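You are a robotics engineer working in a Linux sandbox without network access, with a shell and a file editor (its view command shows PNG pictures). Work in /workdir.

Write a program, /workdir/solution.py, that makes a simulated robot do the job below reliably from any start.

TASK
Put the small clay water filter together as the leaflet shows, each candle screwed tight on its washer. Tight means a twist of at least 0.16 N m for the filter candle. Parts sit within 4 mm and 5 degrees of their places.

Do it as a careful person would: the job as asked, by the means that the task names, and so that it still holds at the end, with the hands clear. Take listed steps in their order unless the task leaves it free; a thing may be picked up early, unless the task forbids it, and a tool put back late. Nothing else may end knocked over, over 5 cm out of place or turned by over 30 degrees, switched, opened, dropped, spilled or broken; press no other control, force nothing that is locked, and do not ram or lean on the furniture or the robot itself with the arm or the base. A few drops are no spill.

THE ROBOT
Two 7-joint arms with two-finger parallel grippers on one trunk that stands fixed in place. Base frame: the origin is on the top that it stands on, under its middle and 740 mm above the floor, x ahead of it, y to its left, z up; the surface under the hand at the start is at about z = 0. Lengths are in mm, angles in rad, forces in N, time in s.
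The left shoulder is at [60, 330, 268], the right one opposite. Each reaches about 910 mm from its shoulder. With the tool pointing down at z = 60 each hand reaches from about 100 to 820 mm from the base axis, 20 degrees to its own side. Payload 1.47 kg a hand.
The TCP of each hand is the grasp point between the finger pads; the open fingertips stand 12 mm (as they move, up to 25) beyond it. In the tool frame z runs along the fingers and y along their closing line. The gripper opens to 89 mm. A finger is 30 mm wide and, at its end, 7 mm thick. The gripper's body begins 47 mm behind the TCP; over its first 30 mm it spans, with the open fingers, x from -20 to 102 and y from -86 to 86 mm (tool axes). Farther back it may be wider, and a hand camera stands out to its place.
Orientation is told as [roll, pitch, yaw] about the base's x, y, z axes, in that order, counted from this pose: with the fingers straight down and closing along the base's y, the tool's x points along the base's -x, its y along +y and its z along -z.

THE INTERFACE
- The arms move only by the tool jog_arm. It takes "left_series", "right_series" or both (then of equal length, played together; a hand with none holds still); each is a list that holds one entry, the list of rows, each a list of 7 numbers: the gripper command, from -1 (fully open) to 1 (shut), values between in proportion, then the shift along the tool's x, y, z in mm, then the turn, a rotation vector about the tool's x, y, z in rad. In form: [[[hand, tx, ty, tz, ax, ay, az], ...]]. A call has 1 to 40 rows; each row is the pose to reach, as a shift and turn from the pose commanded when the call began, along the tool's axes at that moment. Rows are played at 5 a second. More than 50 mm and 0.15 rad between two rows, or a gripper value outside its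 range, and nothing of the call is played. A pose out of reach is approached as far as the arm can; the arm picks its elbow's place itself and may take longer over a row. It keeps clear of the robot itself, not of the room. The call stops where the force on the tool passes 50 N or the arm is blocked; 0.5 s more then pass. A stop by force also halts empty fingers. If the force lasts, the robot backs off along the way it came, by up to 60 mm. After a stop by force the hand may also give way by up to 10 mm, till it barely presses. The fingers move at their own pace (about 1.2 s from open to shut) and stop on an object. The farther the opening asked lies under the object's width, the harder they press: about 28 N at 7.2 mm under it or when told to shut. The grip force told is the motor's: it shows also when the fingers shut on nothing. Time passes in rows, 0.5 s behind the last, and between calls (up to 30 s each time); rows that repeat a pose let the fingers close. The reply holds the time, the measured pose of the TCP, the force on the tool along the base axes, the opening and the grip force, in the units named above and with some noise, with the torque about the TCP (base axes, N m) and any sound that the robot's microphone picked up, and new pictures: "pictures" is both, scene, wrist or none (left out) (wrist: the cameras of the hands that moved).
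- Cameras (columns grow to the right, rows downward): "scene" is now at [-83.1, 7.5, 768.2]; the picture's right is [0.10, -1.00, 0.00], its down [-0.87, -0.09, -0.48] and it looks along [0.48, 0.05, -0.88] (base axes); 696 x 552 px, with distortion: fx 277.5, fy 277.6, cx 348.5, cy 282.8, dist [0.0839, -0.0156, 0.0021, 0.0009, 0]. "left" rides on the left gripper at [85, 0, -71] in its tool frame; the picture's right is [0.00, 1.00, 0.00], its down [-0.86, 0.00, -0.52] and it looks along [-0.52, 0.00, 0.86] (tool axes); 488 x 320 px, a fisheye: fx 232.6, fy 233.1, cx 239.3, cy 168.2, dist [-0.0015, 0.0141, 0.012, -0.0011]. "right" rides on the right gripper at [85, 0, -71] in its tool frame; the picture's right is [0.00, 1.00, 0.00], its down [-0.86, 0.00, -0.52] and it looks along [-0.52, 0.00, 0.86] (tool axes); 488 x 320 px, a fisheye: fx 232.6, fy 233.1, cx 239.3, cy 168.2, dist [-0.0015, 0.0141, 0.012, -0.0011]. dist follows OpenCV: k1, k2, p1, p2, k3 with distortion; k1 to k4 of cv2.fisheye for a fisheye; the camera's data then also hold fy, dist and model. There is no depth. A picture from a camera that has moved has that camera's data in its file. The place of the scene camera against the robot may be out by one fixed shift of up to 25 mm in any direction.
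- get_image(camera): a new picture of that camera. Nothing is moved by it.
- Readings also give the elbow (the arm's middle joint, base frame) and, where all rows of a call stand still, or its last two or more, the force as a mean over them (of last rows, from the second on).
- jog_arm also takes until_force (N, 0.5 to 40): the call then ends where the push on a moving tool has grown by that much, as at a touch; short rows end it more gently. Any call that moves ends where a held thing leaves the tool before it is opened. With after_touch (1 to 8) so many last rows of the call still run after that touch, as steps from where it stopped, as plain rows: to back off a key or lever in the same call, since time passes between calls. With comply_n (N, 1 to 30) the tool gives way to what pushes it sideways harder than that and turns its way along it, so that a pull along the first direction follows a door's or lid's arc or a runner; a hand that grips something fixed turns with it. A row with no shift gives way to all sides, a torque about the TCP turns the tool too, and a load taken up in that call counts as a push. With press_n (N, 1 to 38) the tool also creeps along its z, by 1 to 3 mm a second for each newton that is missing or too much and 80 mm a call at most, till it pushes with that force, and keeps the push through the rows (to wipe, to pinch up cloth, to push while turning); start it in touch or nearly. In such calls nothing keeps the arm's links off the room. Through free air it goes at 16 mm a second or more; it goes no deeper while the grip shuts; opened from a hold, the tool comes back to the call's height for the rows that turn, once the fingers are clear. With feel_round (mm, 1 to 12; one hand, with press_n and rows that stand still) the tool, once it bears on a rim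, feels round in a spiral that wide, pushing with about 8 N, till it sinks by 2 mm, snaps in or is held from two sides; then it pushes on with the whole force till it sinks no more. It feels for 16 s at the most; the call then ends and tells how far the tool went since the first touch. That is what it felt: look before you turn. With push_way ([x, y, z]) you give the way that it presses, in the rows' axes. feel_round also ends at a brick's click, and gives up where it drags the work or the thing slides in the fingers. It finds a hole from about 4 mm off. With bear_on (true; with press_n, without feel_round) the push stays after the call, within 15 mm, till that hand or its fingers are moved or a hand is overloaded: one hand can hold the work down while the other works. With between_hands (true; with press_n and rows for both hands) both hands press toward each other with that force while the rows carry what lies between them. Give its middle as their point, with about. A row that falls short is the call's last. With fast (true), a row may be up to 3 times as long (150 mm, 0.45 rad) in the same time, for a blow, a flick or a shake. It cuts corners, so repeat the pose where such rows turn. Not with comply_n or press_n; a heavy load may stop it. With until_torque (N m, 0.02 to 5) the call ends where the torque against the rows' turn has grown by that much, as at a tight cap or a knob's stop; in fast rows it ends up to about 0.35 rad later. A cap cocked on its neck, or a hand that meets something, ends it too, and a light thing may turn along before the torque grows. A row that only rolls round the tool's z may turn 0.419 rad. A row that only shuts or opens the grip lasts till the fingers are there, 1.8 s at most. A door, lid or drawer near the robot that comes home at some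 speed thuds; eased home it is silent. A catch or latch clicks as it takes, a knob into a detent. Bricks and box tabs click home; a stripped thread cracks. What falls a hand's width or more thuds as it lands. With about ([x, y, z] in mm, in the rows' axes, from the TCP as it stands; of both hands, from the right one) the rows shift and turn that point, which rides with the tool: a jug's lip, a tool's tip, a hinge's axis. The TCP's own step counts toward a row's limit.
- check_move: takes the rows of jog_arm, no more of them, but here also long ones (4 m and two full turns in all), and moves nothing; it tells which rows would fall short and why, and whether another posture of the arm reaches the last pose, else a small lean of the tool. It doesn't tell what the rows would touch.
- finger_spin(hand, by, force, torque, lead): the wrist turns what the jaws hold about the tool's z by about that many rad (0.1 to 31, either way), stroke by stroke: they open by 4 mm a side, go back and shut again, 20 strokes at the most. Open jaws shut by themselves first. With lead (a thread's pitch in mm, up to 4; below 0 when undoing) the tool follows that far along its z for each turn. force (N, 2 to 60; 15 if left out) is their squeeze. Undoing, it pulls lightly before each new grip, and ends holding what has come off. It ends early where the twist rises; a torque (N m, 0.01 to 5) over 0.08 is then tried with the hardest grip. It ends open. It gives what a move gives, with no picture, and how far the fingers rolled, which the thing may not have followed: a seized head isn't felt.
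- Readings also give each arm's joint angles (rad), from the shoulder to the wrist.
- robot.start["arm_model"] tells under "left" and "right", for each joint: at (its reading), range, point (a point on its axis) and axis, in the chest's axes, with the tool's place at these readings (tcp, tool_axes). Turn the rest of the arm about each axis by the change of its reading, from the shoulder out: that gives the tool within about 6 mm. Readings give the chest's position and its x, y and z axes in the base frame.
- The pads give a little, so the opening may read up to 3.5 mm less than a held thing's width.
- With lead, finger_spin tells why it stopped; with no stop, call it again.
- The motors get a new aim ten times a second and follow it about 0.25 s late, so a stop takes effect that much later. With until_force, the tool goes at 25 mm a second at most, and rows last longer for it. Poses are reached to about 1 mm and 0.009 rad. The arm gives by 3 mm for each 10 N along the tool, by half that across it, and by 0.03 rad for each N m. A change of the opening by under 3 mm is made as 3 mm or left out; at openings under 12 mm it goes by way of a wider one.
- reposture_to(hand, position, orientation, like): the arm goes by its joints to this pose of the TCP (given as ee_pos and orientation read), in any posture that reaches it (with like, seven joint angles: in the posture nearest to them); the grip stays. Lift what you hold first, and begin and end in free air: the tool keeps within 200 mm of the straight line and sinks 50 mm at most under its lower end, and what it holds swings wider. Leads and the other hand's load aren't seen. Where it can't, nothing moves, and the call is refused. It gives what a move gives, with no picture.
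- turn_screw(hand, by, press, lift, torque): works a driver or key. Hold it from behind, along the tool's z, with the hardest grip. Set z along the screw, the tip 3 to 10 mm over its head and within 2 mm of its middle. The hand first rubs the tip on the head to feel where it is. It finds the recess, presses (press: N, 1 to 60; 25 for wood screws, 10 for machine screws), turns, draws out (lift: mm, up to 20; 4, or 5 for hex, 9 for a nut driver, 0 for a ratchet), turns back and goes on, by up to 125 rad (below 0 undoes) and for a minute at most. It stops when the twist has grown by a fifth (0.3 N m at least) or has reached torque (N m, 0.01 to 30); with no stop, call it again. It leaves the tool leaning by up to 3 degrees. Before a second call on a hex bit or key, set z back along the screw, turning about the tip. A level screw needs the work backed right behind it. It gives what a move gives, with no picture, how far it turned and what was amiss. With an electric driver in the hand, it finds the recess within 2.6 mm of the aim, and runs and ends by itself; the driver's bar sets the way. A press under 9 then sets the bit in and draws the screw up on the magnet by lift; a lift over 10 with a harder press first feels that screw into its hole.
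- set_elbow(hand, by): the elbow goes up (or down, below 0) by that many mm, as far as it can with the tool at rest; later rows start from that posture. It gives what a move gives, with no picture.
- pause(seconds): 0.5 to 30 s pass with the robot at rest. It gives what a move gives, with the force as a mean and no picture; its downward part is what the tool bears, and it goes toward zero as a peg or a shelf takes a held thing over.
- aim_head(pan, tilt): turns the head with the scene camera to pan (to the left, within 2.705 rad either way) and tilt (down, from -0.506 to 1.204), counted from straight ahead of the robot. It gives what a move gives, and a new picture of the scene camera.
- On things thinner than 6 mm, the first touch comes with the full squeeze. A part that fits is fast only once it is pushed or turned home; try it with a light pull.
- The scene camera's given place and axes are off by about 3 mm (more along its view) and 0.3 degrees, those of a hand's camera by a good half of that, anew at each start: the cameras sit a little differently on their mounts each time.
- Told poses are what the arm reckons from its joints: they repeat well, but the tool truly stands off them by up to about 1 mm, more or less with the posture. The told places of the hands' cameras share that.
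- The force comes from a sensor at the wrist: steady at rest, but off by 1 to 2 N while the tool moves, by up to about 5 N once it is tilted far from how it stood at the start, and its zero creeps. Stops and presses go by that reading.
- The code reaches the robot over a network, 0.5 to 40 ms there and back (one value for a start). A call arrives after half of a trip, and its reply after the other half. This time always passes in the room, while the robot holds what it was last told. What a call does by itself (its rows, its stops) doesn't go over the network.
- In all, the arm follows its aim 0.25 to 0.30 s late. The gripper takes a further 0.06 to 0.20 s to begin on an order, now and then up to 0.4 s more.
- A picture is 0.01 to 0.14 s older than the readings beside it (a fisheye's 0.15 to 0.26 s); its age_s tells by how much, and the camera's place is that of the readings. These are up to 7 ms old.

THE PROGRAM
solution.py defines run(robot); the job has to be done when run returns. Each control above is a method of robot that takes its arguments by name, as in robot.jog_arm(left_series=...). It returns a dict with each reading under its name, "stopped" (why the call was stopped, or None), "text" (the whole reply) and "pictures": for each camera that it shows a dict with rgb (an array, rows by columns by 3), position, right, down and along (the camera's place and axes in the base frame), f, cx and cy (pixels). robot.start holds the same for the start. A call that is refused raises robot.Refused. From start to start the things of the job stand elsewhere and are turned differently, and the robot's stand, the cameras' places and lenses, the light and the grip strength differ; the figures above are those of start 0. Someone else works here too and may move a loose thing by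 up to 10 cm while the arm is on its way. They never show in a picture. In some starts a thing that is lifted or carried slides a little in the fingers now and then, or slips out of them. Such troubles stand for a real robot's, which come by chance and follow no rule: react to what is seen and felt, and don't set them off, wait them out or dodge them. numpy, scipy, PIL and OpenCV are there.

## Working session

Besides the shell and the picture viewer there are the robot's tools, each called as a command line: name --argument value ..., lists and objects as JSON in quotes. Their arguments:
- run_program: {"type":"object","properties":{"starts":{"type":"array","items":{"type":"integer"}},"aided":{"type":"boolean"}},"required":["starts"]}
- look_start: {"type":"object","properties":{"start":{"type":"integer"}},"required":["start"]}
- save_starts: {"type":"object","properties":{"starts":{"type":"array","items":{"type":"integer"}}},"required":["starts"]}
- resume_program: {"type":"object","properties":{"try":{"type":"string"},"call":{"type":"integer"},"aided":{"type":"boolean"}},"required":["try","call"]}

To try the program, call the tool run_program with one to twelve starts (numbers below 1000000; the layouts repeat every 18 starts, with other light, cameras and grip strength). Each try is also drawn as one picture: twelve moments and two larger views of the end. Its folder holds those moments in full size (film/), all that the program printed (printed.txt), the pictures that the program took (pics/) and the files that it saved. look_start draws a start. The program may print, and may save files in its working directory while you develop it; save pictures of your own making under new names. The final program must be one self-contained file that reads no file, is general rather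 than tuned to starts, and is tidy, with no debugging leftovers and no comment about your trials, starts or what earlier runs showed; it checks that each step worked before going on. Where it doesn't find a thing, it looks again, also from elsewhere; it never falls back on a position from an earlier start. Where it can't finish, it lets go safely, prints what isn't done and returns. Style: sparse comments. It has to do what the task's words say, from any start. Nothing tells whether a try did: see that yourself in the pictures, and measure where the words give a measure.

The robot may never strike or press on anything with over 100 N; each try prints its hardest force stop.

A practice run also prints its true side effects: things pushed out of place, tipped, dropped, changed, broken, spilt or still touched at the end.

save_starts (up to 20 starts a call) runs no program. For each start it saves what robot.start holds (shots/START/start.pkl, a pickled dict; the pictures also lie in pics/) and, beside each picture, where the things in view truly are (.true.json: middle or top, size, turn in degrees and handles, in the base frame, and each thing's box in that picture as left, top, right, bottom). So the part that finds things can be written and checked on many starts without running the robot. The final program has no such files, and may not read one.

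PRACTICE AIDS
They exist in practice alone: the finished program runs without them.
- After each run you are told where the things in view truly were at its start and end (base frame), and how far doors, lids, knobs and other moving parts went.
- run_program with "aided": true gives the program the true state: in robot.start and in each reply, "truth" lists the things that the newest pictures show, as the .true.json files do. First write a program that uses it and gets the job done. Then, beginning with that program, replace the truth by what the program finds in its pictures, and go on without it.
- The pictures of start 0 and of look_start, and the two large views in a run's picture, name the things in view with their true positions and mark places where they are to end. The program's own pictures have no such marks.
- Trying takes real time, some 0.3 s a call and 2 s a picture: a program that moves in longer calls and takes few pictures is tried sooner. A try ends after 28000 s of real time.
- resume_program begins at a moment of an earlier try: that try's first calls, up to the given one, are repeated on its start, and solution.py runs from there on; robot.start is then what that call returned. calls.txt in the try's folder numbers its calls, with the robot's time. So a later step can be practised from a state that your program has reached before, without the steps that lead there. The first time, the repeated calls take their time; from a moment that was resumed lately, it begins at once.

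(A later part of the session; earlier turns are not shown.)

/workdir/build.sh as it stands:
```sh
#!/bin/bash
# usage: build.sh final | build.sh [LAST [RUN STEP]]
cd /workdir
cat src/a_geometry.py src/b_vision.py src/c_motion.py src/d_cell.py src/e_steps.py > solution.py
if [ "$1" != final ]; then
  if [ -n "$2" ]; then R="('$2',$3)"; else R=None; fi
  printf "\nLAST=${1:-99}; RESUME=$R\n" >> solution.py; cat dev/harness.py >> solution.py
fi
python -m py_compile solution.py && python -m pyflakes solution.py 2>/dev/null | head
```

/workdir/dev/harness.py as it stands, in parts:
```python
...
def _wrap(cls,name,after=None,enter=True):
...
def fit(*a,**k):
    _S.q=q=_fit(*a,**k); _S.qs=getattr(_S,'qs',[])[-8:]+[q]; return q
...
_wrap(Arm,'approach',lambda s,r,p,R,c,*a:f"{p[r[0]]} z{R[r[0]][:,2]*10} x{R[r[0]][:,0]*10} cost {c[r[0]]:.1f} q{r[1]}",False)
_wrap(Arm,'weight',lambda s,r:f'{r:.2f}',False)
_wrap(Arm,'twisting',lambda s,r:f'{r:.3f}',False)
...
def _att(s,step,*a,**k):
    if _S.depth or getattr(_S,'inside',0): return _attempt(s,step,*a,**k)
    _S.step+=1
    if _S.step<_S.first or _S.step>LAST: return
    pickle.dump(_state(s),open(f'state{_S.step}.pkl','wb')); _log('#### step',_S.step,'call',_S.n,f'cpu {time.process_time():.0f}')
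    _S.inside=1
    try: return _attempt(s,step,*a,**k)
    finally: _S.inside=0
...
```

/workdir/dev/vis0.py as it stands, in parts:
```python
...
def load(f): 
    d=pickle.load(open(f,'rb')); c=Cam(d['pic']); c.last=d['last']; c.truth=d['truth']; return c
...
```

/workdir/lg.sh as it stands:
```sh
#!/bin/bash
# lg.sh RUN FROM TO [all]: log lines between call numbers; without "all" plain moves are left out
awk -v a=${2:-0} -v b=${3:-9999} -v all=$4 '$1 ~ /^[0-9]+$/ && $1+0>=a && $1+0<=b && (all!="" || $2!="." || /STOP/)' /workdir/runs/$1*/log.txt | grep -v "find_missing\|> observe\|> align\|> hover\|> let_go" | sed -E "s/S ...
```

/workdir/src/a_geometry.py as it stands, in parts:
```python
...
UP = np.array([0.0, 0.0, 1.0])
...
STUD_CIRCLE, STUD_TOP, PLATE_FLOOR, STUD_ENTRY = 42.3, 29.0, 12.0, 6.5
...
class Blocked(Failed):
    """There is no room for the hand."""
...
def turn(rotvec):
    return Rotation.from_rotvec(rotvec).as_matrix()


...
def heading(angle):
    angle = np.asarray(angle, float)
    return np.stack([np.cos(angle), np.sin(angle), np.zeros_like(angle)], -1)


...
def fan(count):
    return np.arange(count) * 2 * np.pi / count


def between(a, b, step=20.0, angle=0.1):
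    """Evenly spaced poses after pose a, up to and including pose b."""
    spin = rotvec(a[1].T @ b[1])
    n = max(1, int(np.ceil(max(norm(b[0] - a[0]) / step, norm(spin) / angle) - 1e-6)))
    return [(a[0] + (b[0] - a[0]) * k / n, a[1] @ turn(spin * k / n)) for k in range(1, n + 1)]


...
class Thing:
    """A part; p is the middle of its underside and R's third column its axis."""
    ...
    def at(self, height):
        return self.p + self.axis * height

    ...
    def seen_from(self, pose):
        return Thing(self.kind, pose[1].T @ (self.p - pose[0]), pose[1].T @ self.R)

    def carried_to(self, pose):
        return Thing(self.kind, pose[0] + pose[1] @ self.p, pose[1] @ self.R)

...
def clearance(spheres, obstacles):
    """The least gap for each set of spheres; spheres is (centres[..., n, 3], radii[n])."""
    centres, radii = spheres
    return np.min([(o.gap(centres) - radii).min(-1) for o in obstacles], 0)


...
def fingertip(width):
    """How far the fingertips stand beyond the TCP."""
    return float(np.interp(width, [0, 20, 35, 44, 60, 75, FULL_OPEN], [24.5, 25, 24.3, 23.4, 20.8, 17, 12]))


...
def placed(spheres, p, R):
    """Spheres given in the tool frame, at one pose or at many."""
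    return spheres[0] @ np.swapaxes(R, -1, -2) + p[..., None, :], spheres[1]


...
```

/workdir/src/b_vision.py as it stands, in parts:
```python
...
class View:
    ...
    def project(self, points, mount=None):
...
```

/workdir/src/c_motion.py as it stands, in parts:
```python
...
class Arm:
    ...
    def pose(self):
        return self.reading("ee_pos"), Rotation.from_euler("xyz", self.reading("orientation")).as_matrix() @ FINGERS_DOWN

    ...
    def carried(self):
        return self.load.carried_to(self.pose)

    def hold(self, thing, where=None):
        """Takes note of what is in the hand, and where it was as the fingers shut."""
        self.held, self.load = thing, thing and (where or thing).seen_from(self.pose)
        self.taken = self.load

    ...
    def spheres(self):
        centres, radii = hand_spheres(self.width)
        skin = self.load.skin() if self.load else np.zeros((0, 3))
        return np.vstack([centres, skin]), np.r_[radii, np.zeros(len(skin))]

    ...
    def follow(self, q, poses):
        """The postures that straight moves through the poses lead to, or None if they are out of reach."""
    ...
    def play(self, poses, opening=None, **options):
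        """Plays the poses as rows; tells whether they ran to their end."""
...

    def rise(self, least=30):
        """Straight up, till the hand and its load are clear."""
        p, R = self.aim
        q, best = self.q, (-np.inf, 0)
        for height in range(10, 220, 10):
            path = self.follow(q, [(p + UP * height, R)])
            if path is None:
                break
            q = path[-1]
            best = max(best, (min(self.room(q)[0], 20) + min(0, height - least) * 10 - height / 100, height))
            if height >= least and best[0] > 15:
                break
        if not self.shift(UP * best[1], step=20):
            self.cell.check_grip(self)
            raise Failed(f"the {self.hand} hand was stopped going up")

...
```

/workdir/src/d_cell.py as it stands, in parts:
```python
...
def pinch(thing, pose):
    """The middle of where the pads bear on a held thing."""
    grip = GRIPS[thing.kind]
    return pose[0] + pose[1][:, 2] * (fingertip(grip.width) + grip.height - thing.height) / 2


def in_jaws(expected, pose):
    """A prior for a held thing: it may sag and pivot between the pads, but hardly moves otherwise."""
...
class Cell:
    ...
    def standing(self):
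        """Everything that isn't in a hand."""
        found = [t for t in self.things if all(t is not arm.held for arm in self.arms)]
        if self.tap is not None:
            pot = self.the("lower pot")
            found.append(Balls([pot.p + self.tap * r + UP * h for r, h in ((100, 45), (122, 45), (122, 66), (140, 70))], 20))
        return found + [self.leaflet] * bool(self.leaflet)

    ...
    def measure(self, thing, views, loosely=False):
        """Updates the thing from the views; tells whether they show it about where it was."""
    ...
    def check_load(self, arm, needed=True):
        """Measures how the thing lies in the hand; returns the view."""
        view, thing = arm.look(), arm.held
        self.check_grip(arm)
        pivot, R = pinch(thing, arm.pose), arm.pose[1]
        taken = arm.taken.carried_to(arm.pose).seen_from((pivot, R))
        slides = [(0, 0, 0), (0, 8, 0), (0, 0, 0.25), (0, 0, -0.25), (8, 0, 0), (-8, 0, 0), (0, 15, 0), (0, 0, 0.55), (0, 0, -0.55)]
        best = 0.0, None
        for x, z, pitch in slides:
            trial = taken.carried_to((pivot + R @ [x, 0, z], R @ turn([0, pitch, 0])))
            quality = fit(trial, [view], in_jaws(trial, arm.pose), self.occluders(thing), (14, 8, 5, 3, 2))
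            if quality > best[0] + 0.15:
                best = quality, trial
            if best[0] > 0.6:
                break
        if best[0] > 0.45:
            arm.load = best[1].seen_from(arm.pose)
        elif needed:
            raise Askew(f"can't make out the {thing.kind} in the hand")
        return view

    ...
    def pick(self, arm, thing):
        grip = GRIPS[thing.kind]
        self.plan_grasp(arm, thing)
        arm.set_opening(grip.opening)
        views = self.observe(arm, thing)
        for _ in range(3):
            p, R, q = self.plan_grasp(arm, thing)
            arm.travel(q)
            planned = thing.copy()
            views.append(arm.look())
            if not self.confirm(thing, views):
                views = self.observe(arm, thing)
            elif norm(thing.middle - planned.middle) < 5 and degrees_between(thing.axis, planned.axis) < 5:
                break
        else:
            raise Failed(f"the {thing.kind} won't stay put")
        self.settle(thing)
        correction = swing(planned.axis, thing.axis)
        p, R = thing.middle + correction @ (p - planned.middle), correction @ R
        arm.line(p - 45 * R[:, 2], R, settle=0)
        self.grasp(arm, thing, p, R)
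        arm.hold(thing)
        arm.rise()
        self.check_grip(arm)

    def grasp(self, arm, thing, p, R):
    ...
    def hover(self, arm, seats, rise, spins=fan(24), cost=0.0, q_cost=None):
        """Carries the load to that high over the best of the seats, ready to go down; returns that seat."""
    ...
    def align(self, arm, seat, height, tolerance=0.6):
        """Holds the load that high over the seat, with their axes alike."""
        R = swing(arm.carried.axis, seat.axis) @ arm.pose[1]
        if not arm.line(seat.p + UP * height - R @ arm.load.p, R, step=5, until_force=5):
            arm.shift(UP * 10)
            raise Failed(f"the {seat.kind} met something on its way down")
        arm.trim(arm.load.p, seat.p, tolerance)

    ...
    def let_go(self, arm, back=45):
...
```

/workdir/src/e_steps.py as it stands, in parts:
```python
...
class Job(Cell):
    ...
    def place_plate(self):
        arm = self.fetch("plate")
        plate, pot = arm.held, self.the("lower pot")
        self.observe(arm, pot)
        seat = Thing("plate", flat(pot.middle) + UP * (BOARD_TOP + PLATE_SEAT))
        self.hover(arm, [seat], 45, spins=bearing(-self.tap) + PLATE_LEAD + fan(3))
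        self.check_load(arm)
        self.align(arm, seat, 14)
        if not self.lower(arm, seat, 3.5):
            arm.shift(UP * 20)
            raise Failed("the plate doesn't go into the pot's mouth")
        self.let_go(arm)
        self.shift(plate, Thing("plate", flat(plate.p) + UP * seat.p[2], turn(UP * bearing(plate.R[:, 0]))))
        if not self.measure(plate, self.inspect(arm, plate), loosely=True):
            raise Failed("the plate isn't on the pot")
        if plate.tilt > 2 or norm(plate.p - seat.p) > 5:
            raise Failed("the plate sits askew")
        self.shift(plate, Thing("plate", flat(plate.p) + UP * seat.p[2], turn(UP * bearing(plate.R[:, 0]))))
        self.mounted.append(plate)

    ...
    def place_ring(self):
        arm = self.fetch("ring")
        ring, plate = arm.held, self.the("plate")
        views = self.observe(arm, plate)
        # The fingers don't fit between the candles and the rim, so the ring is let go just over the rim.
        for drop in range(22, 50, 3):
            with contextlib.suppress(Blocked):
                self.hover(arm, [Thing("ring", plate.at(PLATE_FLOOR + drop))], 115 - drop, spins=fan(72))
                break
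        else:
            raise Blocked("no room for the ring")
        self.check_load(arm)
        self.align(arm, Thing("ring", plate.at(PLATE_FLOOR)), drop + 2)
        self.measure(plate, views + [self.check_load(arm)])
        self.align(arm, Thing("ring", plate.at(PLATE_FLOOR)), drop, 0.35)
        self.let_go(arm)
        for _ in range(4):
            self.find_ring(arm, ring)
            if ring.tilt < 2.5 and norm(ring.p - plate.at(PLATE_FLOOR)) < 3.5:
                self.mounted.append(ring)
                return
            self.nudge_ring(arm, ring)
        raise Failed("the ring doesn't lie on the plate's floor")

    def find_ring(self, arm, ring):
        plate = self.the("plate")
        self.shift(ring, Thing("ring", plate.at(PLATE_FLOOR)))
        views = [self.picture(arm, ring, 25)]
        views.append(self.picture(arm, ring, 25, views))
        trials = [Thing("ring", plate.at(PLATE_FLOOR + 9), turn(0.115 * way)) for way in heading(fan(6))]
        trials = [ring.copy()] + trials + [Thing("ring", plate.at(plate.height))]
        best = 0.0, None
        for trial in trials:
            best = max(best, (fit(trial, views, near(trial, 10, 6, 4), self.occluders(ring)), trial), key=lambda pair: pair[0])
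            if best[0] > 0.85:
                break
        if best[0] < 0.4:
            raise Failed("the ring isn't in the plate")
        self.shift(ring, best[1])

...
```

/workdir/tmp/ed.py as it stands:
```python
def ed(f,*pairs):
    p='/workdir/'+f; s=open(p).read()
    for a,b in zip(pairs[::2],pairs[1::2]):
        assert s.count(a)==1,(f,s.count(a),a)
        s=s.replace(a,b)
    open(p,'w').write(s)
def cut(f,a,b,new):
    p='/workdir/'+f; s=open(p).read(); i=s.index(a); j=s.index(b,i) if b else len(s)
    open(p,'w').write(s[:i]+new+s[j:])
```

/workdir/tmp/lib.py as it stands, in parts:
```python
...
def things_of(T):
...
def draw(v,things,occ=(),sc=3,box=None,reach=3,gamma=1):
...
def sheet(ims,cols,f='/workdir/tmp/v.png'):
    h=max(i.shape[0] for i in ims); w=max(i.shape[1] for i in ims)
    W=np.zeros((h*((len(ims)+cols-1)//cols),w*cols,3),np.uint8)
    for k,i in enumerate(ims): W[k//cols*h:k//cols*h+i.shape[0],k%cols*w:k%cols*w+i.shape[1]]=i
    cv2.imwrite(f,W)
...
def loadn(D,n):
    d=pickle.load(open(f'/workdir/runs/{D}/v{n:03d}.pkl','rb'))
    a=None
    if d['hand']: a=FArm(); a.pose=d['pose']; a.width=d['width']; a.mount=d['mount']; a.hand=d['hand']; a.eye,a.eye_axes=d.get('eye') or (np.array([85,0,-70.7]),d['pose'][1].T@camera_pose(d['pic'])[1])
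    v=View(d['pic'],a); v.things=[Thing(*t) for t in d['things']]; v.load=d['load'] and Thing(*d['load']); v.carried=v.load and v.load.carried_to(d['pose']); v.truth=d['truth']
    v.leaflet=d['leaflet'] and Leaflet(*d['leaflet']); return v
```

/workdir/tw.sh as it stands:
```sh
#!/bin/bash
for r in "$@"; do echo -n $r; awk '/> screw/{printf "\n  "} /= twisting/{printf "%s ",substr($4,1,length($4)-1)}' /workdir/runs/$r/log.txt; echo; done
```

View /workdir/tmp/v.png

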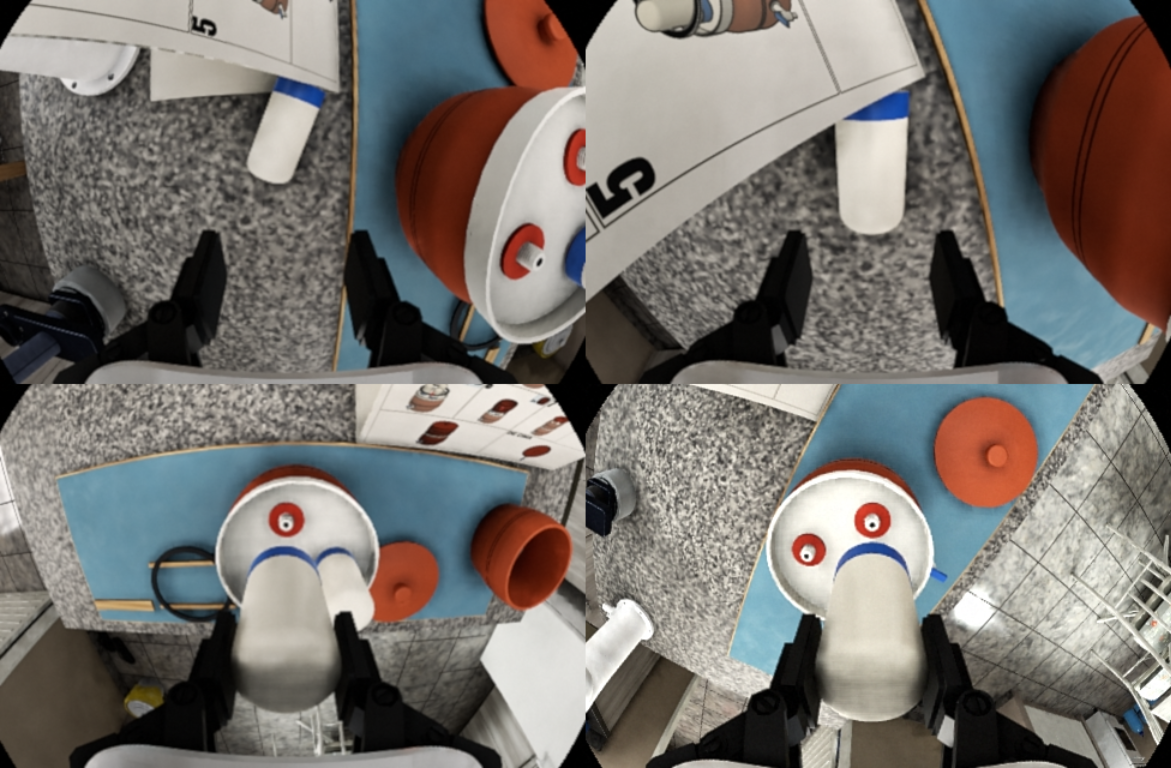

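```bash
cd /workdir && sed -n 40,80p tmp/lib.py; for r in runs/0{29,32,33,34,35}*; do grep -H 'check_load\|Askew can' $r/log.txt | grep -v 'mid \[-\?[0-9.]* *-\?[67][0-9]' | grep 'tt[0-9] ' | sed -E 's/runs.([0-9]+_start[0-9]+).log.txt: *[0-9]+ *= check_load/\1/; s/ +/ /g' | grep ' [3-4][0-9]\.[0-9]*\] axis' | cut -c1-120; done
```

```text
    h=max(i.shape[0] for i in ims); w=max(i.shape[1] for i in ims)
    W=np.zeros((h*((len(ims)+cols-1)//cols),w*cols,3),np.uint8)
    for k,i in enumerate(ims): W[k//cols*h:k//cols*h+i.shape[0],k%cols*w:k%cols*w+i.shape[1]]=i
    cv2.imwrite(f,W)
class Rec: pass
def loadn(D,n):
    d=pickle.load(open(f'/workdir/runs/{D}/v{n:03d}.pkl','rb'))
    a=None
    if d['hand']: a=FArm(); a.pose=d['pose']; a.width=d['width']; a.mount=d['mount']; a.hand=d['hand']; a.eye,a.eye_axes=d.get('eye') or (np.array([85,0,-70.7]),d['pose'][1].T@camera_pose(d['pic'])[1])
    v=View(d['pic'],a); v.things=[Thing(*t) for t in d['things']]; v.load=d['load'] and Thing(*d['load']); v.carried=v.load and v.load.carried_to(d['pose']); v.truth=d['truth']
    v.leaflet=d['leaflet'] and Leaflet(*d['leaflet']); return v
029_start3 q0.71/0.71 v48 mid [ 0.7 0.2 34.6] axis [ 0.3 0.6 -57.3] err[-0.6 -0.5 -0.3] tt0 ty-174.0
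029_start3 q0.51/0.53 v55 mid [ 0.2 0.7 35.1] axis [ 2.5 0.3 -57.2] err[-0. 0.8 -0.9] tt1 ty-85.0
029_start3 q0.54/0.55 v61 mid [-1. 0.7 35.3] axis [ 2.2 0.7 -57.3] err[-0.6 1.2 -0.1] tt0 ty-95.0
032_start2 q0.93/0.93 v20 mid [ 0.4 81.1 30.4] axis [ -0. 2.1 -57.3] err[-0.6 0.6 1.6] tt2 ty123.0
032_start2 q0.71/0.71 v44 mid [ 0.7 0.1 37.4] axis [ -0.5 0. -57.3] err[-0.6 1.4 4.1] tt0 ty-177.0
032_start2 q0.66/0.66 v45 mid [ 1.5 0. 39.9] axis [ 0.7 0.2 -57.3] err[0.3 1.3 1.2] tt1 ty153.0
033_start0 q0.50/0.53 v61 mid [-0.7 -0. 36.2] axis [ 1.1 -0.3 -57.3] err[ 0.6 -0.4 -0.6] tt0 ty-99.0
033_start0 q0.53/0.57 v73 mid [-0. -0.2 34.7] axis [ 0.4 0.4 -57.3] err[ 0.3 -0.3 0.7] tt0 ty-108.0
033_start0 q0.88/0.88 v88 mid [ -0.8 -84.8 39.3] axis [ 2. 9.7 -56.4] err[-1.4 -0.7 0.7] tt2 ty-26.0
033_start0 q0.74/0.74 v89 mid [ -0.5 -85.5 41.2] axis [ 1.2 9.5 -56.5] err[-0.2 -0.4 -1.9] tt1 ty-26.0
034_start9 q0.52/0.52 v45 mid [-0.4 0. 35.2] axis [ 0.6 0.5 -57.3] err[ 0.6 -0.1 -1.4] tt0 ty-95.0
034_start9 q0.53/0.57 v60 mid [-0.4 -0.1 35.1] axis [ 0.9 0.5 -57.3] err[ 0.1 0.2 -0.7] tt0 ty32.0
034_start9 q0.60/0.63 v76 mid [-0.3 85.8 40.2] axis [ 0.7 -8.3 -56.7] err[ 0.2 -0.6 -0.8] tt0 ty165.0
035_start2 q0.74/0.74 v46 mid [-0. -0. 35.2] axis [ 0.4 -0.1 -57.3] err[-0.1 -0.5 -0.3] tt0 ty-177.0
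035_start2 q0.69/0.69 v54 mid [-0.3 0.1 35.4] axis [ 0.5 0.3 -57.3] err[-0.2 -0.4 -0.4] tt1 ty-5.0
035_start2 q0.67/0.67 v60 mid [-0.4 -0.6 36.6] axis [ 1. -0.1 -57.3] err[ 1.7 -0.7 -1.1] tt4 ty-133.0
035_start2 q0.52/0.57 v64 mid [ 0.3 -0.1 35.9] axis [ 0.6 -0. -57.3] err[ 0.2 0.4 -0.6] tt0 ty-105.0
```

```bash
cd /workdir && cat > tmp/ih.py <<'E'
import sys; sys.path.insert(0,'/workdir/tmp')
from lib import *
S=[('029_start3',48),('029_start3',55),('029_start3',61),('032_start2',44),('032_start2',45),('033_start0',61),('033_start0',73),('034_start9',45),('034_start9',60),('035_start2',46),('035_start2',54),('035_start2',59),('035_start2',60),('035_start2',64)]
ims=[]
for D,n in S:
    v=loadn(D,n); T=min([t for t in things_of(v.truth) if t.kind=='candle'],key=lambda t:norm(t.middle-v.carried.middle))
    pivot,R=pinch(v.carried,v.pose),v.pose[1]; taken=v.carried.seen_from((pivot,R)); out=[]
    for x,z,pitch in [(0,0,0),(0,8,0),(0,0,.25),(8,0,0),(0,15,0)]:
        t=taken.carried_to((pivot+R@[x,0,z],R@turn([0,pitch,0])))
        q=fit(t,[v],in_jaws(t,v.pose),v.things,(14,8,5,3,2)); e=R.T@(t.middle-T.middle)
        out.append(f'{q:.2f}[{e[0]:4.1f}{e[1]:5.1f}{e[2]:5.1f}]')
        if x==z==pitch==0:
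            im=draw(v,[t],v.things,2); u=(v.project(t.middle)*2).astype(int); ims.append(im[u[1]-120:u[1]+170,u[0]-130:u[0]+130])
    print(D,n,*out)
sheet(ims[:5]+ims[-5:],5)
E
python tmp/ih.py
```

```text
029_start3 48 0.71[-0.7 -0.6  0.5] 0.69[-0.9 -0.5  0.7] 0.31[ 5.5  0.4 -1.8] 0.69[ 3.0 -0.5 -2.8] 0.49[-3.1 -0.1  9.2]
029_start3 55 0.51[-0.5  0.8  0.6] 0.52[-1.6  0.8  4.0] 0.11[ 6.7 -0.5 -0.2] 0.55[ 3.7  0.6 -5.3] 0.53[-2.8  0.7  7.6]
029_start3 61 0.54[ 0.5  1.3 -0.7] 0.54[-0.3  1.2  2.0] 0.15[ 8.3  3.1  0.6] 0.55[ 4.7  1.4 -6.4] 0.54[-1.7  1.2  6.1]
032_start2 44 0.70[ 1.2 -0.2 -3.7] 0.69[ 1.1 -0.3 -3.3] 0.14[ 5.6 -1.2 -6.1] 0.63[ 5.1 -0.3 -7.2] 0.66[ 0.8 -0.3 -2.4]
032_start2 45 0.64[ 0.5  0.0 -0.2] 0.65[ 0.2  0.0  0.1] 0.23[ 7.3 -1.7 -2.5] 0.68[ 4.2 -0.4 -3.8] 0.65[ 0.1  0.0  0.3]
033_start0 61 0.50[-0.6 -0.4  0.6] 0.51[-1.5 -0.3  3.6] 0.13[ 6.0 -1.9 -1.8] 0.47[ 3.9 -0.6 -6.3] 0.53[-2.6 -0.3  7.4]
033_start0 73 0.53[-0.3 -0.3 -0.7] 0.55[-1.0 -0.3  1.8] 0.14[ 6.6  1.3 -0.9] 0.49[ 4.0  0.2 -7.2] 0.57[-2.2 -0.4  6.2]
034_start9 45 0.52[-0.6 -0.1  1.4] 0.52[-1.7 -0.1  4.9] 0.12[ 6.1  1.4  0.6] 0.51[ 3.3 -0.1 -3.9] 0.46[-3.0  0.1  8.8]
034_start9 60 0.53[-0.1  0.2  0.7] 0.52[-1.0  0.3  3.6] 0.06[ 7.4  1.5 -0.7] 0.57[ 4.3  0.0 -5.8] 0.53[-2.2  0.4  7.3]
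035_start2 46 0.74[-0.5 -0.2  0.3] 0.73[-0.6 -0.2  0.6] 0.28[ 5.8 -1.7 -1.9] 0.71[ 2.8 -0.2 -2.6] 0.73[-0.8 -0.3  0.7]
035_start2 54 0.69[-0.3 -0.4  0.4] 0.69[-0.5 -0.4  0.6] 0.33[ 5.9 -1.5 -1.7] 0.69[ 3.3 -0.5 -2.9] 0.50[-2.5 -0.3  8.0]
035_start2 59 0.44[-2.2 -0.8  1.5] 0.49[-3.4 -1.1  5.5] 0.16[ 4.9  1.1  0.9] 0.46[ 2.6 -0.2 -6.2] 0.48[-4.8 -1.3  9.8]
035_start2 60 0.67[-1.8 -0.3  1.1] 0.64[-2.1 -0.3  1.5] 0.18[ 5.5 -0.8 -1.4] 0.68[ 1.7 -0.1 -2.4] 0.62[-2.3 -0.4  1.8]
035_start2 64 0.52[-0.2  0.4  0.6] 0.51[-1.3  0.1  4.2] 0.15[ 6.4  1.9 -1.4] 0.57[ 4.2  0.8 -6.1] 0.51[-2.4  0.0  7.9]
```

View /workdir/tmp/v.png

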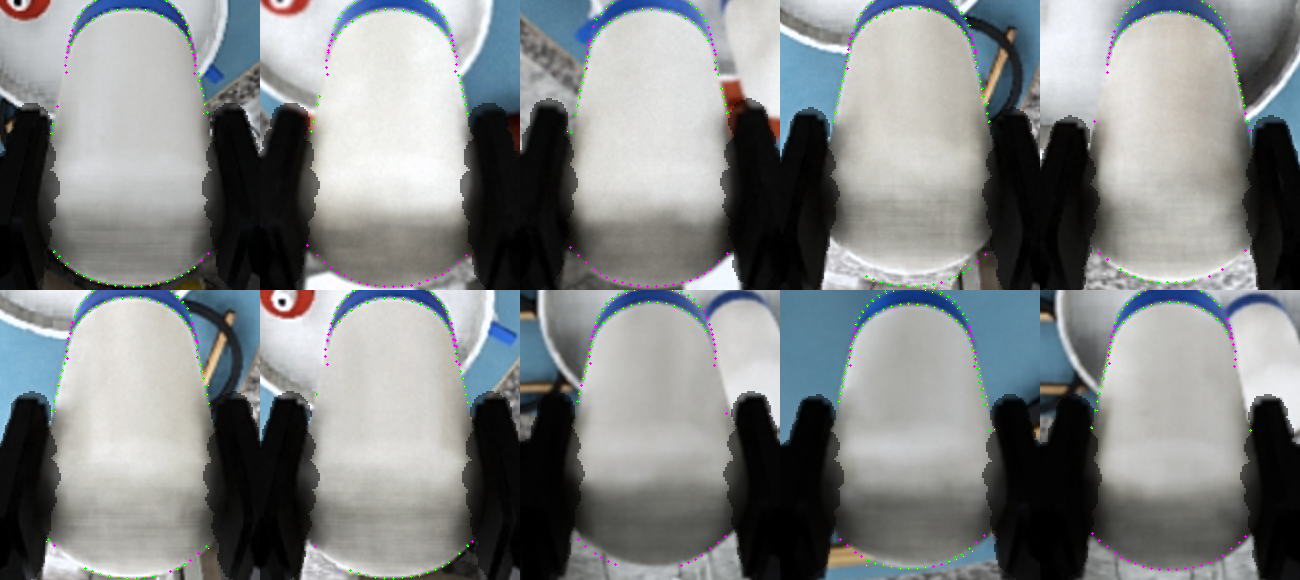

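```bash
cd /workdir && cat > tmp/e1.py <<'E'
import sys; sys.path.insert(0,'tmp')
from ed import *
ed('src/d_cell.py','''        best = 0.0, None
        for x, z, pitch in slides:''','''        best, good = (0.0, None), 0.48 if thing.kind == "candle" else 0.6
        for x, z, pitch in slides:''','''            if best[0] > 0.6:
                break
        if best[0] > 0.45:''','''            if best[0] > good:
                break
        if best[0] > 0.75 * good:''','''        arm.hold(thing)
        arm.rise()
''','''        arm.hold(thing)
        arm.ease_out()
        arm.rise()
''')
ed('src/c_motion.py','''    def rise(self, least=30):''','''    def ease_out(self):
        """Draws the load aside where something overhangs it."""
        (p, R), things = self.aim, self.cell.standing()
        asides = np.vstack([np.zeros(3)] + [reach * heading(fan(12)) for reach in (10, 20, 35)]) + UP * 3
        ways = [asides / 2 + UP * 1.5] + [asides + UP * height for height in (0, 15, 30, 50, 75)]
        gaps = np.min([clearance(placed(self.spheres(), p + way, R), things) for way in ways], 0)
        best = (np.minimum(gaps, 3) - norm(asides, axis=1) / 12).argmax()
        if best and self.follow(self.q, [(p + asides[best], R)]) is not None:
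            self.play([(p + UP * 3, R)] + between((p + UP * 3, R), (p + asides[best], R), 5), until_force=5)

    def rise(self, least=30):''')
cut('src/e_steps.py','''        # The fingers don't fit between the candles''','''        self.let_go(arm)
        for _ in range(4):
            self.find_ring''','''        for drop in range(22, 50, 3):
            with contextlib.suppress(Blocked):
                self.hover(arm, [Thing("ring", plate.at(PLATE_FLOOR + drop))], 115 - drop, spins=fan(72))
                break
        else:
            raise Blocked("no room for the ring")
        self.check_load(arm)
        self.align(arm, Thing("ring", plate.at(PLATE_FLOOR)), drop + 8)
        self.measure(plate, views + [self.check_load(arm)])
        # The fingers don't fit between the candles and the rim, so the ring is let go with their tips just over the rim.
        tips = arm.pose[0][2] - fingertip(arm.width) - plate.at(plate.height)[2]
        height = arm.carried.p[2] - plate.at(PLATE_FLOOR)[2] - tips + drop - 19.5
        self.align(arm, Thing("ring", plate.at(PLATE_FLOOR)), height, 0.35)
''')
ed('dev/harness.py',"_wrap(Arm,'weight'","_wrap(Arm,'ease_out',lambda s,r:f'{s.aim[0]-s.taken0:}' if 0 else '',False) if 0 else 0\n_wrap(Arm,'weight'")
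s=open('dev/harness.py').read().replace("_wrap(Arm,'ease_out',lambda s,r:f'{s.aim[0]-s.taken0:}' if 0 else '',False) if 0 else 0\n","_wrap(Arm,'ease_out')\n"); open('dev/harness.py','w').write(s)
E
python tmp/e1.py && ./build.sh
```

```text
(no output)
```

run_program --starts '[14,17,5,6]' --aided true

```text
start 14: the program ran to its end; ended at 994 s after 583 calls; force stops 0; side effects: none; picture: runs/036_start14/film.png
truly, at the start (base frame, mm): candle plate middle [435.0, -170.0, 27.0], turned 90.0 degrees; rubber washer middle [620.0, -242.0, 21.0], turned 90.0 degrees; rubber washer middle [620.0, -186.0, 21.0], turned 90.0 degrees; rubber washer middle [620.0, -130.0, 21.0], turned 90.0 degrees; sealing ring middle [575.0, -15.0, 23.0], turned 90.0 degrees; upper clay pot middle [474.0, 562.0, 71.0], turned 160.0 degrees; clay lid middle [575.0, 355.0, 35.0], turned 90.0 degrees; filter candle middle [641.0, 742.0, 22.0], turned -74.0 degrees; filter candle middle [660.0, 478.0, 34.0], turned 179.0 degrees; filter candle middle [425.0, 383.0, 34.0], turned 144.0 degrees; lower clay pot middle [486.0, 170.0, 85.0], turned 90.0 degrees; filter leaflet middle [223.0, 445.0, 133.0], turned 89.0 degrees; filter board middle [505.0, 170.0, 10.0], turned 90.0 degrees
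truly, at the end (base frame, mm): candle plate middle [454.0, 169.0, 164.0], turned 89.0 degrees; upper clay pot middle [455.0, 169.0, 225.0], turned 160.0 degrees; clay lid middle [454.0, 167.0, 299.0], turned 105.0 degrees; filter leaflet middle [223.0, 445.0, 133.0], turned 90.0 degrees
The filter is put together.

start 17: the program ran to its end; ended at 1020 s after 620 calls; force stops 0; side effects: none; picture: runs/036_start17/film.png
truly, at the start (base frame, mm): candle plate middle [435.0, -170.0, 27.0], turned 90.0 degrees; rubber washer middle [620.0, -242.0, 21.0], turned 90.0 degrees; rubber washer middle [620.0, -186.0, 21.0], turned 90.0 degrees; rubber washer middle [620.0, -130.0, 21.0], turned 90.0 degrees; sealing ring middle [575.0, -15.0, 23.0], turned 90.0 degrees; upper clay pot middle [435.0, 510.0, 71.0], turned 90.0 degrees; clay lid middle [575.0, 355.0, 35.0], turned 90.0 degrees; filter candle middle [640.0, 565.0, 34.0], turned -136.0 degrees; filter candle middle [567.0, 608.0, 34.0], turned -49.0 degrees; filter candle middle [411.0, 314.0, 34.0], turned -31.0 degrees; lower clay pot middle [486.0, 170.0, 85.0], turned 90.0 degrees; filter leaflet middle [221.0, 441.0, 133.0], turned 91.0 degrees; filter board middle [505.0, 170.0, 10.0], turned 90.0 degrees
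truly, at the end (base frame, mm): candle plate middle [456.0, 171.0, 164.0], turned 92.0 degrees; upper clay pot middle [455.0, 170.0, 225.0], turned -90.0 degrees; clay lid middle [455.0, 171.0, 299.0], turned 60.0 degrees; filter leaflet middle [221.0, 441.0, 133.0], turned 91.0 degrees
the washer slipped out of the hand; trying again
the washer slipped out of the hand; trying again
the hand met something on its way to the candle; trying again
the candle isn't where it was; trying again
The filter is put together.

start 5: the program ran to its end; ended at 953 s after 549 calls; force stops 0; side effects: none; picture: runs/036_start5/film.png
truly, at the start (base frame, mm): candle plate middle [117.0, -145.0, 27.0], turned 45.0 degrees; rubber washer middle [197.0, -327.0, 21.0], turned 45.0 degrees; rubber washer middle [236.0, -287.0, 21.0], turned 45.0 degrees; rubber washer middle [276.0, -247.0, 21.0], turned 45.0 degrees; sealing ring middle [325.0, -134.0, 23.0], turned 45.0 degrees; upper clay pot middle [598.0, 336.0, 71.0], turned 45.0 degrees; clay lid middle [587.0, 127.0, 35.0], turned 45.0 degrees; filter candle middle [709.0, 238.0, 34.0], turned 170.0 degrees; filter candle middle [879.0, 347.0, 22.0], turned -106.0 degrees; filter candle middle [414.0, 248.0, 34.0], turned -43.0 degrees; lower clay pot middle [393.0, 59.0, 85.0], turned 45.0 degrees; filter board middle [407.0, 46.0, 10.0], turned 45.0 degrees; filter leaflet middle [423.0, 462.0, 133.0], turned 43.0 degrees
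truly, at the end (base frame, mm): candle plate middle [373.0, 82.0, 164.0], turned -74.0 degrees; upper clay pot middle [374.0, 81.0, 225.0], turned -75.0 degrees; clay lid middle [374.0, 81.0, 299.0], turned -75.0 degrees; filter leaflet middle [423.0, 462.0, 133.0], turned 43.0 degrees
the grasp missed the candle; trying again
The filter is put together.

start 6: the program ran to its end; ended at 262 s after 197 calls; force stops 0; side effects: filter washer2 is still touched; picture: runs/036_start6/film.png
truly, at the start (base frame, mm): candle plate middle [117.0, -145.0, 27.0], turned 45.0 degrees; rubber washer middle [197.0, -327.0, 21.0], turned 45.0 degrees; rubber washer middle [236.0, -287.0, 21.0], turned 45.0 degrees; rubber washer middle [276.0, -247.0, 21.0], turned 45.0 degrees; sealing ring middle [325.0, -134.0, 23.0], turned 45.0 degrees; upper clay pot middle [728.0, 390.0, 68.0], turned -132.0 degrees; clay lid middle [587.0, 127.0, 35.0], turned 45.0 degrees; filter candle middle [687.0, 220.0, 34.0], turned 144.0 degrees; filter candle middle [740.0, 171.0, 34.0], turned -47.0 degrees; filter candle middle [201.0, 61.0, 34.0], turned 173.0 degrees; lower clay pot middle [393.0, 59.0, 85.0], turned 45.0 degrees; filter board middle [407.0, 46.0, 10.0], turned 45.0 degrees; filter leaflet middle [417.0, 445.0, 133.0], turned 45.0 degrees
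truly, at the end (base frame, mm): candle plate middle [372.0, 83.0, 164.0], turned -40.0 degrees; rubber washer middle [197.0, -327.0, 21.0], turned 45.0 degrees; rubber washer middle [236.0, -287.0, 21.0], turned 45.0 degrees; rubber washer middle [402.0, 20.0, 238.0], turned 120.0 degrees; sealing ring middle [325.0, -134.0, 23.0], turned 45.0 degrees; upper clay pot middle [728.0, 390.0, 68.0], turned -132.0 degrees; clay lid middle [587.0, 127.0, 35.0], turned 45.0 degrees; filter candle middle [686.0, 221.0, 34.0], turned 144.0 degrees; filter candle middle [738.0, 172.0, 34.0], turned -47.0 degrees; filter candle middle [221.0, -6.0, 34.0], turned -180.0 degrees; lower clay pot middle [393.0, 59.0, 85.0], turned 45.0 degrees; filter board middle [407.0, 46.0, 10.0], turned 45.0 degrees; filter leaflet middle [417.0, 445.0, 133.0], turned 45.0 degrees
the hand met something on its way to the candle; trying again
the washer doesn't go onto its stud; trying again
the right hand has no free way in; trying again
the right hand has no free way in; trying again
the right hand has no free way in; trying again
^^^^
RuntimeError: dev budget
```

```bash
cd /workdir; cat > tmp/end.py <<'E'
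import pickle,glob,sys,numpy as np
for r in sys.argv[1:]:
    last={}; tr=[]
    for f in sorted(glob.glob(f'/workdir/runs/{r}/v*.pkl')):
        T=pickle.load(open(f,'rb'))['truth']
        for x in T:
            if 'centre' not in x: continue
            c=np.array(x['centre'],float)
            if x['name']=='lower clay pot':
                a=np.radians(x['yaw']-90); c-=31*np.array([np.cos(a),np.sin(a),0])
            if c[2]>150 or x['name']=='lower clay pot':
                if x['name'] in('candle plate','lower clay pot','upper clay pot','clay lid','sealing ring'):
                    v=(*c.round(1).tolist(),x['yaw'],x['tilt']); 
                    if len(sys.argv)==2 and last.get(x['name'])!=v and x['name'] in('candle plate','lower clay pot'): print(f[-7:-4],x['name'][:9],v,end='; ')
                    last[x['name']]=v
    print('\n'+r,*[f"{k.split()[0]} {v}" for k,v in last.items()])
E
python tmp/end.py 036_start14 036_start17 034_start9; python tmp/end.py 036_start5; ./tw.sh 036_start14 036_start17 036_start5; for r in 036_start14 036_start17 036_start5 036_start6; do echo $r; grep '####\| ! ' runs/$r/log.txt | cut -c1-110 | sed 's/#### step//; s/call.*//' | tr '\n' ';' | sed 's/  */ /g'; echo; done
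```

```text
036_start14 lower (455.0, 169.0, 85.0, 90.0, 0) candle (454.0, 169.0, 164.0, 89.0, 0) sealing (454.0, 167.0, 164.0, 61.0, 0) upper (455.0, 169.0, 225.0, 160.0, 0) clay (454.0, 167.0, 299.0, 105.0, 0)

036_start17 lower (455.0, 170.0, 85.0, 90.0, 0) candle (456.0, 171.0, 164.0, 92.0, 0) sealing (456.0, 169.0, 164.0, -29.0, 0) upper (455.0, 170.0, 225.0, -90.0, 0) clay (455.0, 171.0, 299.0, 60.0, 0)

034_start9 lower (371.9, 82.7, 85.0, 43.0, 0) candle (372.0, 83.0, 164.0, -75.0, 0) sealing (371.0, 82.0, 164.0, 15.0, 0) upper (371.0, 82.0, 225.0, 165.0, 0) clay (372.0, 82.0, 299.0, -45.0, 0)
002 lower cla (371.1, 80.9, 85.0, 45.0, 0); 019 candle pl (165.0, 72.0, 207.0, 0.0, 1); 020 candle pl (371.0, 81.0, 208.0, -40.0, 1); 021 candle pl (372.0, 80.0, 164.0, -40.0, 0); 033 candle pl (372.0, 81.0, 164.0, -40.0, 0); 039 candle pl (371.0, 81.0, 164.0, -40.0, 0); 051 candle pl (374.0, 82.0, 164.0, -45.0, 0); 051 lower cla (372.1, 81.9, 85.0, 45.0, 0); 056 candle pl (373.0, 84.0, 164.0, -52.0, 0); 058 lower cla (373.1, 81.9, 85.0, 45.0, 0); 061 candle pl (372.0, 81.0, 164.0, -62.0, 0); 063 candle pl (373.0, 82.0, 164.0, -74.0, 0); 
036_start5 lower (373.1, 81.9, 85.0, 45.0, 0) candle (373.0, 82.0, 164.0, -74.0, 0) sealing (372.0, 83.0, 164.0, 164.0, 0) upper (374.0, 81.0, 225.0, -75.0, 0) clay (374.0, 81.0, 299.0, -75.0, 0)
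036_start14
  0.00 0.08 0.13 0.17 0.22 0.27 
  0.00 0.04 0.12 0.16 0.25 0.26 
  -0.01 0.08 0.12 0.16 0.26 
036_start17
  0.00 0.07 0.12 0.19 0.21 0.24 0.31 
  0.01 0.10 0.17 0.23 0.28 
  0.01 0.13 0.09 0.09 0.18 0.24 0.25 0.31 
036_start5
  0.00 0.14 0.18 0.19 0.22 0.30 
  -0.01 0.08 0.11 0.19 0.20 0.27 
  0.01 0.09 0.08 0.11 0.16 0.27 
036_start14
 0 0 ; 54 1 ; 73 2 ; 103 3 ; 130 4 ; 189 5 ; 216 6 ; 281 7 ; 372 8 ; 467 9 ; 486 10 ; 518 11 ; 552 12 ; 583 #### end cpu 75;
036_start17
 0 0 ; 56 1 ; 76 2 ; 107 3 ; 118 ! pick Failed the washer slipped out of the hand; 118 ! place_washer Failed the washer slipped out of the hand; 129 ! pick Failed the washer slipped out of the hand; 129 ! place_washer Failed the washer slipped out of the hand; 180 4 ; 209 5 ; 237 6 ; 301 7 ; 312 ! pick Failed the hand met something on its way to the candle; 312 ! mount_candle Failed the hand met something on its way to the candle; 322 ! observe Lost the candle isn't where it was; 322 ! pick Lost the candle isn't where it was; 322 ! mount_candle Lost the candle isn't where it was; 406 8 ; 497 9 ; 518 10 ; 552 11 ; 590 12 ; 620 #### end cpu 76;
036_start5
 0 0 ; 61 1 ; 61 2 ; 91 3 ; 119 4 ; 157 5 ; 157 ! approach Blocked the right hand has no free way in; 157 ! pick Blocked the right hand has no free way in; 193 6 ; 206 ! pick Failed the grasp missed the candle; 206 ! mount_candle Failed the grasp missed the candle; 284 7 ; 355 8 ; 425 9 ; 445 10 ; 479 11 ; 517 12 ; 549 #### end cpu 62;
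036_start6
 0 0 ; 60 1 ; 71 ! pick Failed the hand met something on its way to the candle; 71 ! secure_candles Failed the hand met something on its way to the candle; 98 2 ; 130 3 ; 187 ! place_washer Askew the washer doesn't go onto its stud; 187 ! approach Blocked the right hand has no free way in; 187 ! hover Blocked the right hand has no free way in; 187 ! set_aside Blocked the right hand has no free way in; 191 ! approach Blocked the right hand has no free way in; 191 ! hover Blocked the right hand has no free way in; 191 ! place_washer Blocked the right hand has no free way in; 191 ! approach Blocked the right hand has no free way in; 191 ! hover Blocked the right hand has no free way in; 191 ! set_aside Blocked the right hand has no free way in; 194 ! approach Blocked the right hand has no free way in; 194 ! hover Blocked the right hand has no free way in; 194 ! place_washer Blocked the right hand has no free way in; 194 ! approach Blocked the right hand has no free way in; 194 ! hover Blocked the right hand has no free way in; 194 ! set_aside Blocked the right hand has no free way in; 197 ! approach Blocked the right hand has no free way in; 197 ! hover Blocked the right hand has no free way in; 197 ! place_washer Blocked the right hand has no free way in; 197 ! approach Blocked the right hand has no free way in; 197 ! hover Blocked the right hand has no free way in; 197 ! set_aside Blocked the right hand has no free way in; 198 #### end cpu 33;
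```

```bash
cd /workdir && W=170 ./lg.sh 036_start5 430 549 | grep -v 'twisting\|approach' | head -70
```

```text
 431 = measure True q0.94 [v61,v62] <plate [372.2 80.5 164.] tilt 0.0> err[0.2 -0.5 0.] tt0 ty-62.0 yaw -82.6 []
 431 = measure True q0.84 [v61,v62] <lower pot [372.8 82. 85.] tilt 0.2> err[-0.3 0.1 -0.] tt0 ty45.0
 431 > take_hold R <candle [336.6 103.5 209.8] tilt 0.0>
 445 = measure True q0.96 [v63,v64] <plate [373.1 81.1 164.] tilt 0.0> err[0.1 -0.9 0.] tt0 ty-74.0 yaw -104.4 []
 445 = measure True q0.88 [v63,v64] <lower pot [373. 81.4 84.8] tilt 0.2> err[-0.1 -0.5 -0.2] tt0 ty45.0
 445 #### step 10 call 445 cpu 50
 445 > place_ring
 445 > pick R <ring [325.5 -134.7 21.2] tilt 0.0>
 450 = measure True q0.89 [v65] <ring [326. -133.9 22.2] tilt 0.0> err[0. 0.1 -0.8] tt0 ty45.0
 453 = measure True q0.91 [v65,v66] <ring [326. -134.1 23.6] tilt 0.3> err[-0. -0.1 0.6] tt0 ty45.0
 456 > ease_out
 461 = measure True q0.90 [v67] <plate [373.5 81.6 164.] tilt 0.0> err[0.5 -0.4 0.] tt0 ty-74.0 yaw -104.0 []
 464 = check_load q0.95/0.95 v68 mid [0.3 73.7 18.4] axis [0.2 -0.8 -57.3] err[0.7 -0.7 2.] tt0 ty165.0
 469 = check_load q0.73/0.73 v69 mid [0.4 73.2 17.9] axis [0.4 -0.5 -57.3] err[0.8 -0.2 2.5] tt1 ty165.0
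 469 = measure True q0.83 [v67,v69] <plate [373.1 81.8 164.] tilt 0.0> err[0.1 -0.2 0.] tt0 ty-74.0 yaw -104.0 []
 479 = find_ring q0.86 <ring [372.6 82.8 165.6] tilt 0.8> err[0.6 -0.2 1.6] tt0 ty164.0
 479 #### step 11 call 479 cpu 54
 479 > stack upper pot <plate [373.1 81.8 164.] tilt 0.0> 17 112 13
 481 > pick L <upper pot [597.6 335.8 70.5] tilt 0.0>
 485 = measure True q0.98 [v72] <upper pot [598. 336. 70.6] tilt 0.1> err[0. 0. -0.4] tt0 ty45.0
 488 = measure True q0.96 [v72,v73] <upper pot [598.1 336. 70.8] tilt 0.1> err[0.1 -0. -0.2] tt0 ty45.0
 491 > ease_out
 496 = measure True q0.93 [v74] <plate [372.6 82. 164.] tilt 0.0> err[-0.4 -0. 0.] tt0 ty-74.0 yaw -104.0 []
 499 = check_load q0.82/0.82 v75 mid [0.1 84.6 38.4] axis [1. -8.7 -56.6] err[0.9 -0.8 1.1] tt1 ty-75.0
 503 = check_load q0.63/0.63 v76 mid [-0. 85.6 40.7] axis [0.5 -8.4 -56.7] err[0. 0.1 -1.6] tt1 ty-75.0
 508 . jog l t899 [442.5 42.6 276.1] w 8.4 g 28.3 F [0. -0.6 -4.5] Mz 0.04 q7 -1.44 force': 4} STOP 13
 508 = lower True off [0.8 -0.2 -0.6]
 517 = measure True q0.95 [v77,v78] <upper pot [373.5 81.2 223.7] tilt 0.4> err[-0.5 0.2 -1.3] tt0 ty-75.0
 517 #### step 12 call 517 cpu 58
 517 > stack lid <upper pot [373.6 81.7 224.5] tilt 0.0> 109 45 8
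 517 > pick L <lid [587.1 127. 35.] tilt 0.0>
 522 = measure True q0.95 [v79] <lid [587.4 127.3 35.] tilt 0.0> err[0.4 0.3 0.] tt0 ty45.0
 525 = measure True q0.98 [v79,v80] <lid [587.3 127.1 34.9] tilt 0.1> err[0.3 0.1 -0.1] tt0 ty45.0
 528 > ease_out
 534 = measure True q0.89 [v81] <upper pot [374. 80.7 224.5] tilt 0.0> err[0. -0.3 -0.5] tt0 ty-75.0
 537 = check_load q0.86/0.86 v82 mid [-0.5 0. 29.9] axis [0.5 -0.1 -57.3] err[-0.2 0. -0.8] tt0 ty-75.0
 539 . jog l t940 [373.9 81.1 328.1] w 31.9 g 28.2 F [0.4 -0.4 -2.3] Mz 0.0 q7 -2.73 force': 4} STOP 9
 539 = lower True off [0.6 0.3 0.2]
 547 = measure True q0.90 [v83,v84] <lid [374.1 80.6 297.7] tilt 0.6> err[0.1 -0.4 -1.3] tt0 ty-75.0
 547 > withdraw
 549 #### end cpu 62
```

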